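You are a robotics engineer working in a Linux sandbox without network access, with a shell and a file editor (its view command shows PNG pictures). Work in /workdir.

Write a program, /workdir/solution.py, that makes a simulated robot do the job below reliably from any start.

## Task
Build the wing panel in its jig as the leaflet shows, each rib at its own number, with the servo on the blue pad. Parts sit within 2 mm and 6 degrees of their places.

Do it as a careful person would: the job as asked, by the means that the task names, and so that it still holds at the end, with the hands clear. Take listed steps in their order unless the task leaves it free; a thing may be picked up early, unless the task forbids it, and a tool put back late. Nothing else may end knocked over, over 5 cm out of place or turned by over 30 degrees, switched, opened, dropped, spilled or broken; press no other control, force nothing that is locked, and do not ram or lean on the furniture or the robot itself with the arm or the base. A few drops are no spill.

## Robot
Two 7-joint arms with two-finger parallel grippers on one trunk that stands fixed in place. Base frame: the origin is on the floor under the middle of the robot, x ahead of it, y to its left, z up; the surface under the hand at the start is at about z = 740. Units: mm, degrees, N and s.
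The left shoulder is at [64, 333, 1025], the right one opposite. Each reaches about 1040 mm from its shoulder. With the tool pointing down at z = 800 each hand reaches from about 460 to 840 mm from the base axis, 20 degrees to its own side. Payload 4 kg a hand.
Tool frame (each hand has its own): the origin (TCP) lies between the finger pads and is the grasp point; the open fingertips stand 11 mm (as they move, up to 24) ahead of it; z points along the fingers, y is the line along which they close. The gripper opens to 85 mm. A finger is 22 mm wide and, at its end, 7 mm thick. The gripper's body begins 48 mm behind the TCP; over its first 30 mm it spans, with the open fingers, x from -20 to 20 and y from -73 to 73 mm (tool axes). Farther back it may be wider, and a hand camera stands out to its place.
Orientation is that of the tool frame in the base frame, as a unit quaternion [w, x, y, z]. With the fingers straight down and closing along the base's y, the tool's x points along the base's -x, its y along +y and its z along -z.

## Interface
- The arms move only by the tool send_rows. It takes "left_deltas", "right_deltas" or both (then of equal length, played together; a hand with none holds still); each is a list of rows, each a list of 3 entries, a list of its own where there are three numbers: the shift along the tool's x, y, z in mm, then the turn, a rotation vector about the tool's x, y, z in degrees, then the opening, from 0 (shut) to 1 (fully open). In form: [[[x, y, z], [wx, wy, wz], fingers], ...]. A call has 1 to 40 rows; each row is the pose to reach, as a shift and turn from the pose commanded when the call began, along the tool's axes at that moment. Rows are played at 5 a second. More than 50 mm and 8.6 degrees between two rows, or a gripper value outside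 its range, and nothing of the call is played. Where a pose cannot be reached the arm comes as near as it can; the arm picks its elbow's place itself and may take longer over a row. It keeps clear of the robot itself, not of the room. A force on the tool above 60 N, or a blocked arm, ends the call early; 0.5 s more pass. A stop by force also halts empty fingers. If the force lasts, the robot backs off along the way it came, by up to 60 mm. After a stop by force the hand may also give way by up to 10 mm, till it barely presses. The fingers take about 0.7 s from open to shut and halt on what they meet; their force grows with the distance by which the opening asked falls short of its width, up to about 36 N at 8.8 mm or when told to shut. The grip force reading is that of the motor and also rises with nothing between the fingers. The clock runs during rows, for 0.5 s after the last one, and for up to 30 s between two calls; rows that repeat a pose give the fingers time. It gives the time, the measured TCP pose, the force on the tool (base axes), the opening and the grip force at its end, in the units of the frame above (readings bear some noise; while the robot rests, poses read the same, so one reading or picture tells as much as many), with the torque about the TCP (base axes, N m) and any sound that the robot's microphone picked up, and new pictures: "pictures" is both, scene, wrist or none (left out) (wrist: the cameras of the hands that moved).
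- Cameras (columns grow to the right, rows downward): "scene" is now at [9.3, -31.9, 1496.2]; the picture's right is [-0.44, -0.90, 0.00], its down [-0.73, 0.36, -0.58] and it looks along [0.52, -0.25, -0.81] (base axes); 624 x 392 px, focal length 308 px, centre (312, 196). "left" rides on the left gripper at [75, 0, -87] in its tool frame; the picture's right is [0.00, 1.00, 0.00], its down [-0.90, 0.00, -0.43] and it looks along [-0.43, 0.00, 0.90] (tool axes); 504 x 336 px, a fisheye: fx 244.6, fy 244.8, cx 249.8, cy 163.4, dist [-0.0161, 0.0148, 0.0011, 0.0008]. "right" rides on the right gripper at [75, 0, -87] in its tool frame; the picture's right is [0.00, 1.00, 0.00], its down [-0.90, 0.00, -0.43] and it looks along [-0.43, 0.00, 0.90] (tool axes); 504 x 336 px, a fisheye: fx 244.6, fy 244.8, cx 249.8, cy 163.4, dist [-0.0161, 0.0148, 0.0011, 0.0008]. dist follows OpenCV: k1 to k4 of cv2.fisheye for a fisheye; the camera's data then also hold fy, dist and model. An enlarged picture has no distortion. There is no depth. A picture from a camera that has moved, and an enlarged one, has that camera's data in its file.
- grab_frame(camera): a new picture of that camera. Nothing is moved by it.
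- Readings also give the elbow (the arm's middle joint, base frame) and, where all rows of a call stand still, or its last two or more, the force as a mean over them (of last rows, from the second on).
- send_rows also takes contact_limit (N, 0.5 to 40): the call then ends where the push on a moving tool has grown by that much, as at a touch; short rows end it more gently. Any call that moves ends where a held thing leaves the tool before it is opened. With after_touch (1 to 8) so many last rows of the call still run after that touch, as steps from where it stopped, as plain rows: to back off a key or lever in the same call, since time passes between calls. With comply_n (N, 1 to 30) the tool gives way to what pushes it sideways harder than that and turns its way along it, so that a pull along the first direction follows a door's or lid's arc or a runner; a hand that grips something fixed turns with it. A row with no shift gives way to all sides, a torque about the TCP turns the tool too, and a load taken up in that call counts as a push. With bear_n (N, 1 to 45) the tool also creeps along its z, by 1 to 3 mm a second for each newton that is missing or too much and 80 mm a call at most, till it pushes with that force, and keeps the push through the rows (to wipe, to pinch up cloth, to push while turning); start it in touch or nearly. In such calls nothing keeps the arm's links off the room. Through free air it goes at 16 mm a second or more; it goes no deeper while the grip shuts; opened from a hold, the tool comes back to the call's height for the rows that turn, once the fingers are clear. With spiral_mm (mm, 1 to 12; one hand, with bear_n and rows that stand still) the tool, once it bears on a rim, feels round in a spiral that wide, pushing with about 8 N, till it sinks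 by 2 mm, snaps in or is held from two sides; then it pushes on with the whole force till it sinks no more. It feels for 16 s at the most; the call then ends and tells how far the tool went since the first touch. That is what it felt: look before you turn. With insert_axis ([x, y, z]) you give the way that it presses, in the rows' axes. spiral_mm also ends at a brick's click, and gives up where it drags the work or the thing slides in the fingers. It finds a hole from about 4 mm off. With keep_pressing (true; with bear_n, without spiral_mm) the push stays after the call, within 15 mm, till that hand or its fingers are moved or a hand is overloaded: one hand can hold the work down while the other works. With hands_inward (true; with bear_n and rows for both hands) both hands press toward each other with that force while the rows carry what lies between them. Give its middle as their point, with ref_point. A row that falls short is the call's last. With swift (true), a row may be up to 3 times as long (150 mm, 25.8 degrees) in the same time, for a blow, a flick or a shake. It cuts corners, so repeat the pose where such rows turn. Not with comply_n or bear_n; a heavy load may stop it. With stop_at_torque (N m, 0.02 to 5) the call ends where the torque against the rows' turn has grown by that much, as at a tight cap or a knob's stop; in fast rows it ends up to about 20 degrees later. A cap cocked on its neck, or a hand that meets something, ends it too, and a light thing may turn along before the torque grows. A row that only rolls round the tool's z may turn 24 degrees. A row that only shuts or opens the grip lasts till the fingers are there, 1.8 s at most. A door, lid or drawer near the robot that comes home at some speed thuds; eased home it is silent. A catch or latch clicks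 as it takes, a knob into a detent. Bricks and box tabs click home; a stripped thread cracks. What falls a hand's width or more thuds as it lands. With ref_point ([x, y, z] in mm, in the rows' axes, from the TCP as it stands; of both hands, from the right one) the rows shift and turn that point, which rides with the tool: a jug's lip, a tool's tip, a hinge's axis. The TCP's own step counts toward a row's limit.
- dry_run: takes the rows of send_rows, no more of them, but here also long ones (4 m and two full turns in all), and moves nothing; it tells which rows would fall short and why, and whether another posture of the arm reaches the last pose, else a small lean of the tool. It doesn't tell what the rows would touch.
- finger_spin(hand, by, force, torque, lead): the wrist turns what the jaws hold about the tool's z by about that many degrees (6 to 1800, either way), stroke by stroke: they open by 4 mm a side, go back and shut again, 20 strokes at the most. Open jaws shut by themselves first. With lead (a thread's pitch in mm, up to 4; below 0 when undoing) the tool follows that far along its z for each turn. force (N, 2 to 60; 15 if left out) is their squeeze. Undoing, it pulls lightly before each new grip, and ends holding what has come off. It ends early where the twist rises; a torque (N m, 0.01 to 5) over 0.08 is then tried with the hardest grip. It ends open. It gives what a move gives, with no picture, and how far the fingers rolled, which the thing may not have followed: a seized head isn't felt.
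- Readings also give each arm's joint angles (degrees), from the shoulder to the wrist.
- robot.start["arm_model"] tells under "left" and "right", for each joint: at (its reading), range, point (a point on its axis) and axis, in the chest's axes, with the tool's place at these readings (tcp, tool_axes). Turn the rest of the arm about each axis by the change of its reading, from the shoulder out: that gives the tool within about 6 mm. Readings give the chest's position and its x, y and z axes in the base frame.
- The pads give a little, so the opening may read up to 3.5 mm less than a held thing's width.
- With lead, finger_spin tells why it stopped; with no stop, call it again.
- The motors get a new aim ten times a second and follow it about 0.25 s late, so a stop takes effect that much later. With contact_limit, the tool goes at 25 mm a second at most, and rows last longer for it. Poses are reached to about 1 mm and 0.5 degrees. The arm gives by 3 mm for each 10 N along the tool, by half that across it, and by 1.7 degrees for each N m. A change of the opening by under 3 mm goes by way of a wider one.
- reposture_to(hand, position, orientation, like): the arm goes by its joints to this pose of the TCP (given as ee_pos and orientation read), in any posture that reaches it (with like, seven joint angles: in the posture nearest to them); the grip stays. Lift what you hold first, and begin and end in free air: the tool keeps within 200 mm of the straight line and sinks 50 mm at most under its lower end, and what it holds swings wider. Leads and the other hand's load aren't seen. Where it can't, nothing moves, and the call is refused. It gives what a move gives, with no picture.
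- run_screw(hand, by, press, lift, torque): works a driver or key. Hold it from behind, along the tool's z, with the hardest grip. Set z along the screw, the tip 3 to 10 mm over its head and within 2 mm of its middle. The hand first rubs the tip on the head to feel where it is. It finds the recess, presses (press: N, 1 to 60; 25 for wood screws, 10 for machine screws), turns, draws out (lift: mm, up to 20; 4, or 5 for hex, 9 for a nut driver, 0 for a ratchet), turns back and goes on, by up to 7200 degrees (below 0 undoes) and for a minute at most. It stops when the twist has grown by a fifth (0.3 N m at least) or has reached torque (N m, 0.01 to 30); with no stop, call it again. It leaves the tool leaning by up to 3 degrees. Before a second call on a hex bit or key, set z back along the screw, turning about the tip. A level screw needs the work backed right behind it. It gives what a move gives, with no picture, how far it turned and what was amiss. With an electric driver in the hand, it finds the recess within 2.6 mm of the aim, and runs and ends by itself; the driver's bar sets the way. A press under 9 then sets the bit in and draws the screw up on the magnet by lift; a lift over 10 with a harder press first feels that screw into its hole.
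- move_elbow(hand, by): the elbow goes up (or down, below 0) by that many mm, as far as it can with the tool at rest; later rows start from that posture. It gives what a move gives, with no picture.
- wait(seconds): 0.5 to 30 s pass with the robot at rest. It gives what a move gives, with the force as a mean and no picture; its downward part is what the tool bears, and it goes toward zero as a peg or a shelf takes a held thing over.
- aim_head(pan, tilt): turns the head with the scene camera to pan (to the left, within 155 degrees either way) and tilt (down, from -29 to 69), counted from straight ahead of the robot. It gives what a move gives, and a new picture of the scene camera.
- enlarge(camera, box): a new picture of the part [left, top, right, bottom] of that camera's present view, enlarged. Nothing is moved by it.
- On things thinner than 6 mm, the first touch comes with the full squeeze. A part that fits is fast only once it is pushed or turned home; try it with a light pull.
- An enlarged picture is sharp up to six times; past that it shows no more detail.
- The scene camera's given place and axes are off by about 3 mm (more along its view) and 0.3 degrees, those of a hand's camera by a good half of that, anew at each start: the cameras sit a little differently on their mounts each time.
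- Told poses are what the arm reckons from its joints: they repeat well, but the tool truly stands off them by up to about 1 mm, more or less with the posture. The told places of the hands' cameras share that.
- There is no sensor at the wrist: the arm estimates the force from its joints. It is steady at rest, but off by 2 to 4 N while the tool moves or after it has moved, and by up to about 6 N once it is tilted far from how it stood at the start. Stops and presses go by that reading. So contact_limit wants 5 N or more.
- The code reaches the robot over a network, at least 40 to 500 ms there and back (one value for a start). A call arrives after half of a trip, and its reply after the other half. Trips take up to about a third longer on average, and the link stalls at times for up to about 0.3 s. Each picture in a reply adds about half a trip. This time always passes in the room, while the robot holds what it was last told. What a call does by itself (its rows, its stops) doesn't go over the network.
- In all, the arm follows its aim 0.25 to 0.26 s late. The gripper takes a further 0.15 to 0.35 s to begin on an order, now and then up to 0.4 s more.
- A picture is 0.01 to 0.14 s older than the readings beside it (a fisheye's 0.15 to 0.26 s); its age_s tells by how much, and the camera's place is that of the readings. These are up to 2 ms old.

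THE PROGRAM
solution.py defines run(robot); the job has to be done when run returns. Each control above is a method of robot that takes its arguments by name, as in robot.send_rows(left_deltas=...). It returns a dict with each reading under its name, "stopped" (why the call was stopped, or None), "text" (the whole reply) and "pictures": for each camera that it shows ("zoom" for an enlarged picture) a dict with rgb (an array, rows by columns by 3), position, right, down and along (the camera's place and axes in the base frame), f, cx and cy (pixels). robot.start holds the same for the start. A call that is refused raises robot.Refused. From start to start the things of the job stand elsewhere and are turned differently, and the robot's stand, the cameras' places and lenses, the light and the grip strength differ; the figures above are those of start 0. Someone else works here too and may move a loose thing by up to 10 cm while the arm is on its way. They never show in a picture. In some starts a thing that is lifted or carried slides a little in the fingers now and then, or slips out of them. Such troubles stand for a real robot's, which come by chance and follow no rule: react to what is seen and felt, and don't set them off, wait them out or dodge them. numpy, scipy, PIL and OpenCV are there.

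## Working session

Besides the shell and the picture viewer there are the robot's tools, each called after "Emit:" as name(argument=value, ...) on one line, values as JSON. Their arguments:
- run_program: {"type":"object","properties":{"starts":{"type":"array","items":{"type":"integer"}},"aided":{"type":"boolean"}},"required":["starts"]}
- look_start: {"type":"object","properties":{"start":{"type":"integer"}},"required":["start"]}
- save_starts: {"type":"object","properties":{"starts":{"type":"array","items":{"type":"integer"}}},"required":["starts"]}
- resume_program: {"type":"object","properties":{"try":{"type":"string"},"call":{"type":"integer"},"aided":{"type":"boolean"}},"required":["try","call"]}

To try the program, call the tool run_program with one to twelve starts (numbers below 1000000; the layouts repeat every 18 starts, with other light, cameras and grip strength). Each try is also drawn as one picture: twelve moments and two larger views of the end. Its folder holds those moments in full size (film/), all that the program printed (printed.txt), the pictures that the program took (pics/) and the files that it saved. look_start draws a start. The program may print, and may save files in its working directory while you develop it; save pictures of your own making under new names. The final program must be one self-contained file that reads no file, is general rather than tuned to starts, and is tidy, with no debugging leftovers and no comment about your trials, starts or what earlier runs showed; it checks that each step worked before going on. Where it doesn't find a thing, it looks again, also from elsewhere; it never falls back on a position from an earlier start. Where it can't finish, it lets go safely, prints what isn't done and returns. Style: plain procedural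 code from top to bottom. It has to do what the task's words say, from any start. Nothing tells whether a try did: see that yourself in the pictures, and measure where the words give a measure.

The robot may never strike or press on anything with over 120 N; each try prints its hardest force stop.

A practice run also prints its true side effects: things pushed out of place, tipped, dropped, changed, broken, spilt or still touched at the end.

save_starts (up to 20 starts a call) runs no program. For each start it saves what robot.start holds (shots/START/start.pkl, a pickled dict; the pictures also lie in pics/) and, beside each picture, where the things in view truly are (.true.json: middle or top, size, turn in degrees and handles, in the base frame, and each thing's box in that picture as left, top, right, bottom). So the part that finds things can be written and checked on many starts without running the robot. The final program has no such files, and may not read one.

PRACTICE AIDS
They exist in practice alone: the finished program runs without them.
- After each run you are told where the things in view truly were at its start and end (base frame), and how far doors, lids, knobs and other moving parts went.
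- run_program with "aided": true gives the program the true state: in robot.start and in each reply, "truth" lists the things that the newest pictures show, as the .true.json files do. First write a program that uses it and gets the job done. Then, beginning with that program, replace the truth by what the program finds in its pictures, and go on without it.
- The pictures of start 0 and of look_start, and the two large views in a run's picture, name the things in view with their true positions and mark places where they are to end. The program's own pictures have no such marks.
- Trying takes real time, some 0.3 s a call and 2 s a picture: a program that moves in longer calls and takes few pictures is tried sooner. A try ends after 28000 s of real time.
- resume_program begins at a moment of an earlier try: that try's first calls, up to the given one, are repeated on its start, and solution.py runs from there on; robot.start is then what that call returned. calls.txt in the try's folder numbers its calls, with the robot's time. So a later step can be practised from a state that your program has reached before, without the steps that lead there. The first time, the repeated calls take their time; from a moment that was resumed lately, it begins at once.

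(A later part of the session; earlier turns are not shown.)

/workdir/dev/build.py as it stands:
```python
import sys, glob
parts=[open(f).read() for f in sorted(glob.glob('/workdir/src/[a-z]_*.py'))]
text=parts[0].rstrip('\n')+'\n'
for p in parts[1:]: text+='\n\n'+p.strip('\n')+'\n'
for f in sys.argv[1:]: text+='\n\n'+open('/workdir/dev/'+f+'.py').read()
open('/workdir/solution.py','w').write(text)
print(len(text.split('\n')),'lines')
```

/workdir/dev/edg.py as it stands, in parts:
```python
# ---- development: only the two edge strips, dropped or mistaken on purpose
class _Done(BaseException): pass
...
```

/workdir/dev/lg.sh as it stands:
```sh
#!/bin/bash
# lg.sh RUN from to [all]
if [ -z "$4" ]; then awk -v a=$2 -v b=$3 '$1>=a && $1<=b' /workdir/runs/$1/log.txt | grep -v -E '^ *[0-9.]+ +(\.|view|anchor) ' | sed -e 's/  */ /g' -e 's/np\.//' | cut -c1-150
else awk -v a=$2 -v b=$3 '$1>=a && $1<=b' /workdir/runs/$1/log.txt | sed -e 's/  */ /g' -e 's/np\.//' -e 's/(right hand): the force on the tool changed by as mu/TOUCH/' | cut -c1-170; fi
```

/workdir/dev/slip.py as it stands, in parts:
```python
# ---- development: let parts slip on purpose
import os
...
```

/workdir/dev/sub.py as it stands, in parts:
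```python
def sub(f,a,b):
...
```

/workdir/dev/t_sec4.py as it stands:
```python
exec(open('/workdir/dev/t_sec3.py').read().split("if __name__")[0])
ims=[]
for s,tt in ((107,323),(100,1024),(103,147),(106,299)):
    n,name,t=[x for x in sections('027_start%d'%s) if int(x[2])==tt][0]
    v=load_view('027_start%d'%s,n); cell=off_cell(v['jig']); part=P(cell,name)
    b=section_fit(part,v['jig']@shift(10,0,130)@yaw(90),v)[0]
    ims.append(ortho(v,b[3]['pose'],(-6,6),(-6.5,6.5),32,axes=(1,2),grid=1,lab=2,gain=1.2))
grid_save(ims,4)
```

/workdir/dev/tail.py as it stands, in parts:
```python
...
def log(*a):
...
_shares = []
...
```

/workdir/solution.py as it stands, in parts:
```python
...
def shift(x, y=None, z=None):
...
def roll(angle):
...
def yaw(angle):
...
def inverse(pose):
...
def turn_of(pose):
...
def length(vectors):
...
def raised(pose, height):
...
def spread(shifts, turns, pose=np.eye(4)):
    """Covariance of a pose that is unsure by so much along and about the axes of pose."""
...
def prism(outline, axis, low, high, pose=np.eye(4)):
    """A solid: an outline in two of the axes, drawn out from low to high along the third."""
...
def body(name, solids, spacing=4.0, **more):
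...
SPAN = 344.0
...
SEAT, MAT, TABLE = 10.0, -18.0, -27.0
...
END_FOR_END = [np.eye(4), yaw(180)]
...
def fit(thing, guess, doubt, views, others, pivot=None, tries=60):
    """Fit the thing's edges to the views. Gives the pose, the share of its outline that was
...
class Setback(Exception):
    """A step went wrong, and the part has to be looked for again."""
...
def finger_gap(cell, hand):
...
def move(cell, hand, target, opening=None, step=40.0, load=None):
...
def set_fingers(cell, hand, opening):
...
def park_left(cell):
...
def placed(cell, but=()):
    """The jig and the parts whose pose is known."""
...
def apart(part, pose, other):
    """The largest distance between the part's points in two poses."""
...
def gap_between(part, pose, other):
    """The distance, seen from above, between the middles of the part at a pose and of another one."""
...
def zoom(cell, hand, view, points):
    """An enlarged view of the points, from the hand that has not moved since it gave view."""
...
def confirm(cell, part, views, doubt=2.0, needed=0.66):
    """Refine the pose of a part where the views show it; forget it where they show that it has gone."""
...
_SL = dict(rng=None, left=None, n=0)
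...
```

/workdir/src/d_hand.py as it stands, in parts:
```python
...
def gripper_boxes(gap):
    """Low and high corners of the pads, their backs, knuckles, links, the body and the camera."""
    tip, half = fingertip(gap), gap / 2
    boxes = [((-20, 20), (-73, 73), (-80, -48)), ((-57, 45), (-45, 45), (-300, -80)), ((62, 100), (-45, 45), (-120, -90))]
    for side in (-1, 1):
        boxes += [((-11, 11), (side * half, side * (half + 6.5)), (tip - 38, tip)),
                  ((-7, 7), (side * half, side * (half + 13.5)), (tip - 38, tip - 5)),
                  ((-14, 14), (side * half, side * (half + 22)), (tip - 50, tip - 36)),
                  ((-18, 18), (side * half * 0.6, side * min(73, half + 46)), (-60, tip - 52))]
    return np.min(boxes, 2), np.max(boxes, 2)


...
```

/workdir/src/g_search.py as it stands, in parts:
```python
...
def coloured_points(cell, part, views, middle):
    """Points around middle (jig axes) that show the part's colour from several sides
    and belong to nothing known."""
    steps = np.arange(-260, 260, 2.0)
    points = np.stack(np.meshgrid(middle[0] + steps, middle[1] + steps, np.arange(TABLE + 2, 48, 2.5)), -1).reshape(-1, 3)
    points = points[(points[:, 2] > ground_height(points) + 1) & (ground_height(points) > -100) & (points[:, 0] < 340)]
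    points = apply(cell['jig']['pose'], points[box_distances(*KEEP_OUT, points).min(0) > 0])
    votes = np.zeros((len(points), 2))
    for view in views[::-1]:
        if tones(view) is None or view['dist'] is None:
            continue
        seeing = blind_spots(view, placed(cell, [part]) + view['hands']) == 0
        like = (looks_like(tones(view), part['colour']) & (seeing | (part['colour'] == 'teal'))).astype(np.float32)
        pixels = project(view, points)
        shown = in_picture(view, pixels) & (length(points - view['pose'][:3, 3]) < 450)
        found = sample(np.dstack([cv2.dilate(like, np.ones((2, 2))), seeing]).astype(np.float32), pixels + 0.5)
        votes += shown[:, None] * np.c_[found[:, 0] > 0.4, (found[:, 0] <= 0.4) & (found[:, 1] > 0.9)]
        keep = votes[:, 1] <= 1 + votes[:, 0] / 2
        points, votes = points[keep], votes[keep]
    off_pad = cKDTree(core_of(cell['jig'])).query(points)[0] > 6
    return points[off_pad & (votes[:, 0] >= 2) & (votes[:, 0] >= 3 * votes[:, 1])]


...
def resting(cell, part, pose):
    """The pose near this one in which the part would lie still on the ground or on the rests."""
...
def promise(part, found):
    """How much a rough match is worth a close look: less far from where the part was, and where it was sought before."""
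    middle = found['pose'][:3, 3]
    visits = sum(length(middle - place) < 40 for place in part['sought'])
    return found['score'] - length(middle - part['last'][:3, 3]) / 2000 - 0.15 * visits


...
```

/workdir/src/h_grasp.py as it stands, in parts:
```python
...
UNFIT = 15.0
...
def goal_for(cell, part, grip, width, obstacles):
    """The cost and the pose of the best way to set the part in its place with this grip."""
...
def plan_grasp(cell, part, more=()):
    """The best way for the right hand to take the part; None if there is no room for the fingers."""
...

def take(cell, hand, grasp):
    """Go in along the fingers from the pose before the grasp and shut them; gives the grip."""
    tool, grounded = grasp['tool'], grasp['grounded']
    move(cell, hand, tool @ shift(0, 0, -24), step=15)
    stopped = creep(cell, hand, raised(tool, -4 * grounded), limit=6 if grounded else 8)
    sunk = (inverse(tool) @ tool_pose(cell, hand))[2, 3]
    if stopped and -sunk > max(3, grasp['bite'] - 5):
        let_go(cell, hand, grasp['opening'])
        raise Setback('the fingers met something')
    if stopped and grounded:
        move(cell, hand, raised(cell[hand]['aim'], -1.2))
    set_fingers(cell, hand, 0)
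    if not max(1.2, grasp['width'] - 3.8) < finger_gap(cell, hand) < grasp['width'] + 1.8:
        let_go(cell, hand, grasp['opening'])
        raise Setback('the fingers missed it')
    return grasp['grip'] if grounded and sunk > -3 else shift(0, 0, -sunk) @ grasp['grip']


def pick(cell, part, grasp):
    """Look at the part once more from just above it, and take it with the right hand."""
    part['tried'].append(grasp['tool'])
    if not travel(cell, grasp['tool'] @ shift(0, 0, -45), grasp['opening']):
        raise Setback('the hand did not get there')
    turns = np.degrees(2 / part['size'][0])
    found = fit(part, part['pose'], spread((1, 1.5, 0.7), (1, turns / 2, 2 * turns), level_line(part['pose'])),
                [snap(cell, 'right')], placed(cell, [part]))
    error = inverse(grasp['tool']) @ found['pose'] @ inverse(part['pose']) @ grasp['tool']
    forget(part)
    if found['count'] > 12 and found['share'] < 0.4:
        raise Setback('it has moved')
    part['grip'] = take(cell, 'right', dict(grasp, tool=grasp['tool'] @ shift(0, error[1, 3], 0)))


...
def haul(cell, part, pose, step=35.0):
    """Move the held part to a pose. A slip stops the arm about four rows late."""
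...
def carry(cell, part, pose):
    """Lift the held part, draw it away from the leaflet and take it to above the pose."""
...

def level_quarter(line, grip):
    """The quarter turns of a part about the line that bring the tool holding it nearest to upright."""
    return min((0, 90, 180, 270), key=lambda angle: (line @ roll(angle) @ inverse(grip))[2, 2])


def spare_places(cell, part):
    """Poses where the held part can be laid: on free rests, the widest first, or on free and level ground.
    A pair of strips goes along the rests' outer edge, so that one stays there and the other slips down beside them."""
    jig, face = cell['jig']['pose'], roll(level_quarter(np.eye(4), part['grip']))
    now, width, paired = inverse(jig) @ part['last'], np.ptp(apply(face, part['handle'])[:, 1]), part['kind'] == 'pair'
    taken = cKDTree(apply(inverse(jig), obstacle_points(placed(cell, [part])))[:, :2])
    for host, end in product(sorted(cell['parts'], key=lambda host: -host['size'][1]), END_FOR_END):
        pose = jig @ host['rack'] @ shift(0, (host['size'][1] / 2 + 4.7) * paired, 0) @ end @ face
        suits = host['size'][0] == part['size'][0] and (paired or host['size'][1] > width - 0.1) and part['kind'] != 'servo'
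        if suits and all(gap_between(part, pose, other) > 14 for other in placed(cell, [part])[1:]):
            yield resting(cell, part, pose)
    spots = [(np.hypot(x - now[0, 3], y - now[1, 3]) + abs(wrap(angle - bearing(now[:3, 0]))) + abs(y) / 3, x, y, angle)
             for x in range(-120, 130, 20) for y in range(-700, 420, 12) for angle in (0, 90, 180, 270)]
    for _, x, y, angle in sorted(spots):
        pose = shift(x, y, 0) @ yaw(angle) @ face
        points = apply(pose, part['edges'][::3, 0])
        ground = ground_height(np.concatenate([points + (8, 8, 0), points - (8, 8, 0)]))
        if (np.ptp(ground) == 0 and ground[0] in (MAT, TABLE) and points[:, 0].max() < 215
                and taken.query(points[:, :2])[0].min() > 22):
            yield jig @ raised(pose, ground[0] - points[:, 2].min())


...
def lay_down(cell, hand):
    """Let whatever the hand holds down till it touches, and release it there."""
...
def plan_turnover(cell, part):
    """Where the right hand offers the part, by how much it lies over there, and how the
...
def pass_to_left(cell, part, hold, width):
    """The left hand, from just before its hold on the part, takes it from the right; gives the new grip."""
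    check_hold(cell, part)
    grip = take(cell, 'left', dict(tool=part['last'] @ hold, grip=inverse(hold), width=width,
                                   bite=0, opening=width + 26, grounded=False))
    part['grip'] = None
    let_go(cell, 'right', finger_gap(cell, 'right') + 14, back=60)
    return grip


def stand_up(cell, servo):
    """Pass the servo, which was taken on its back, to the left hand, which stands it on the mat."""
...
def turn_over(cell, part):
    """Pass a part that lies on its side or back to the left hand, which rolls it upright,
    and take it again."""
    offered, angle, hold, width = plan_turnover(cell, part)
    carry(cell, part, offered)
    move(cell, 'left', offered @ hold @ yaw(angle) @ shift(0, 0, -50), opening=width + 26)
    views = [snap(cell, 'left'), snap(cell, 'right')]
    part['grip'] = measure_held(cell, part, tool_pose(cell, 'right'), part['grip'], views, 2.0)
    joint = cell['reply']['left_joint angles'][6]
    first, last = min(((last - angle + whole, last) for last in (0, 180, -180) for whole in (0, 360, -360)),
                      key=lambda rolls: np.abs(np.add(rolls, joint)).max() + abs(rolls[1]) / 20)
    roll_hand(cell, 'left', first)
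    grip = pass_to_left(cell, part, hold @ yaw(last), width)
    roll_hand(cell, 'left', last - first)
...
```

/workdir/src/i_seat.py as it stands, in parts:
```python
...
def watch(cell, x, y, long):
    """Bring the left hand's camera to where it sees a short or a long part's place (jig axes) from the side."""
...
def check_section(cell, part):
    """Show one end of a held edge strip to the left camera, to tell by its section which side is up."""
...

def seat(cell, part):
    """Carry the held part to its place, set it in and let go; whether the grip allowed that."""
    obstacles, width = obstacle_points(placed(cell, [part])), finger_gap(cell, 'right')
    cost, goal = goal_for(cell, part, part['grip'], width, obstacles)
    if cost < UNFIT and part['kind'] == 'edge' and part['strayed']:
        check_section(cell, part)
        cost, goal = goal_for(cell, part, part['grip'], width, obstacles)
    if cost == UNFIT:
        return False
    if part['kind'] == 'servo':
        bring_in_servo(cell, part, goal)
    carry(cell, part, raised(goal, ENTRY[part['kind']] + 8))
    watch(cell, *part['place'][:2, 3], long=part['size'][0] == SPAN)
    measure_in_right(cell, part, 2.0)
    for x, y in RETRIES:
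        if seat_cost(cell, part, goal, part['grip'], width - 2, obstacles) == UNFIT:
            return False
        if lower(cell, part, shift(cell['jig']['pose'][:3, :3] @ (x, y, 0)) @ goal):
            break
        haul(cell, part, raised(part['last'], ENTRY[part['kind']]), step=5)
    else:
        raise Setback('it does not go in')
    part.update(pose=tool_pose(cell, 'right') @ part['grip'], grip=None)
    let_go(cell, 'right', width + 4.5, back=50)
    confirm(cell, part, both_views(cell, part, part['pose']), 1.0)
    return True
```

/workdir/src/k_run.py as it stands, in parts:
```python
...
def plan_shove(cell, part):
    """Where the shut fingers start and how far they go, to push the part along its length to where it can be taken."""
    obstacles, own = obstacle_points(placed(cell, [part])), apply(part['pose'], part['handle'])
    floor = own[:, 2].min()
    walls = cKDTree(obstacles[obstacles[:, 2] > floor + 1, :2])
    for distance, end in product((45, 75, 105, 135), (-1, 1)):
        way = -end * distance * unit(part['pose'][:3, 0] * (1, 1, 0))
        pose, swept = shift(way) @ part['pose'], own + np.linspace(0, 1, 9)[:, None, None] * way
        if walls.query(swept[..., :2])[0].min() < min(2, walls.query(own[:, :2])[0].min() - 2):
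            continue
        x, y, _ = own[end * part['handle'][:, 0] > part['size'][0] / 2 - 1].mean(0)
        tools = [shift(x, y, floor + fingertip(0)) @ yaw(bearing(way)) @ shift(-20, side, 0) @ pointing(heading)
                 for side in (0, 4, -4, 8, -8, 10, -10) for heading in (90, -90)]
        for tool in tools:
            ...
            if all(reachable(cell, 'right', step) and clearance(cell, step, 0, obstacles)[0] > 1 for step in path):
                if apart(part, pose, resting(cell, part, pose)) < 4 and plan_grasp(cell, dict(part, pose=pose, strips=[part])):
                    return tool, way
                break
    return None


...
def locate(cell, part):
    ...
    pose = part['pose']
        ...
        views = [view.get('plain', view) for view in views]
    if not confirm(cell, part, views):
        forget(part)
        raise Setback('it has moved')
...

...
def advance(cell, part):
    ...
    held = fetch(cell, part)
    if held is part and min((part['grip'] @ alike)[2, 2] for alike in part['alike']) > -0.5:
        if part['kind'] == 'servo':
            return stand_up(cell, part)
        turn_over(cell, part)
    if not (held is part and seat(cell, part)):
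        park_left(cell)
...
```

View /workdir/v/m.png

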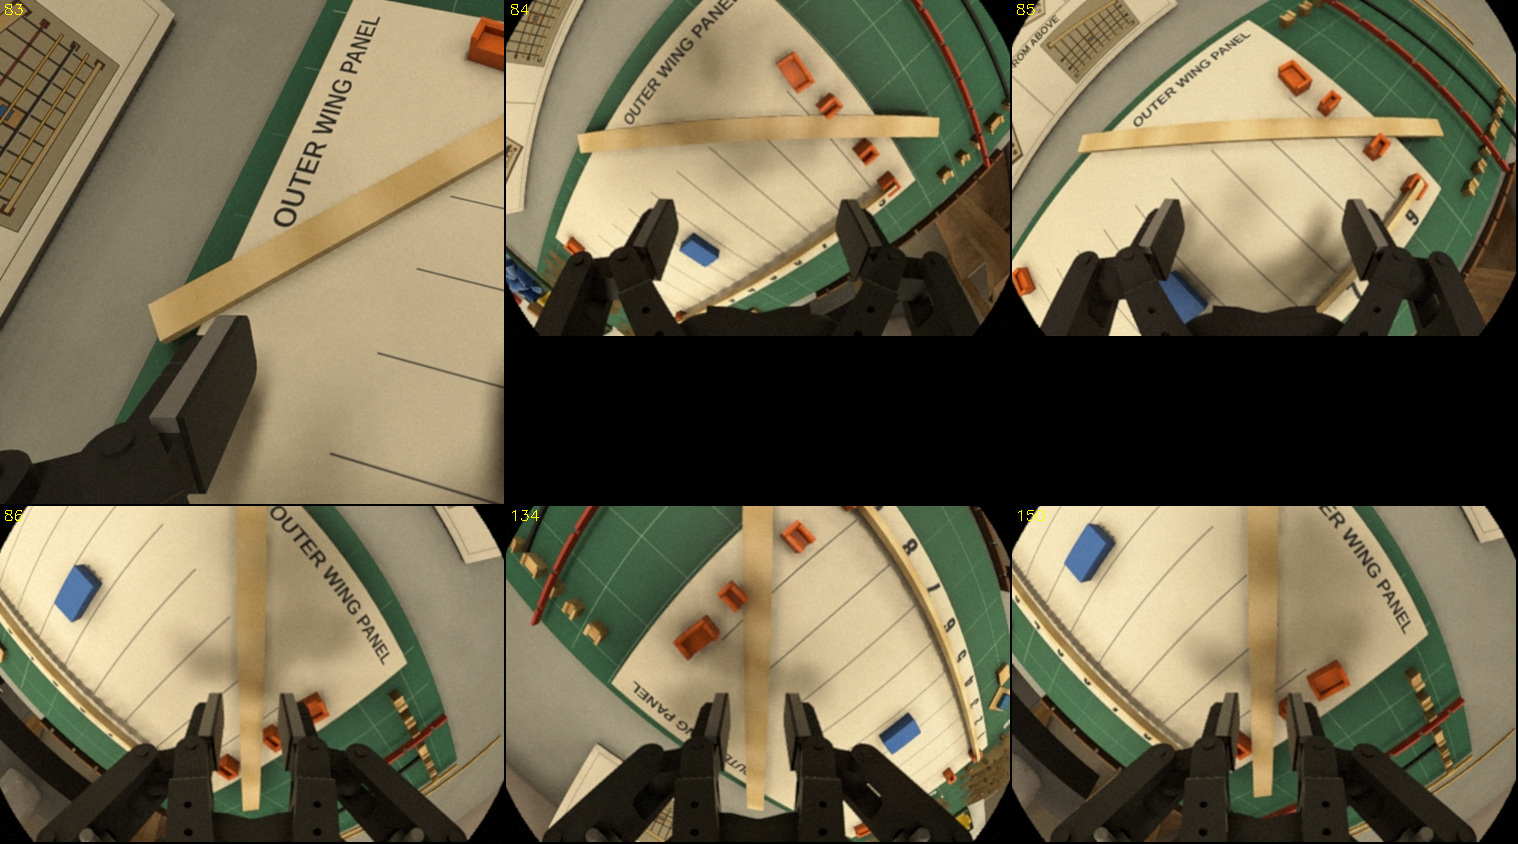

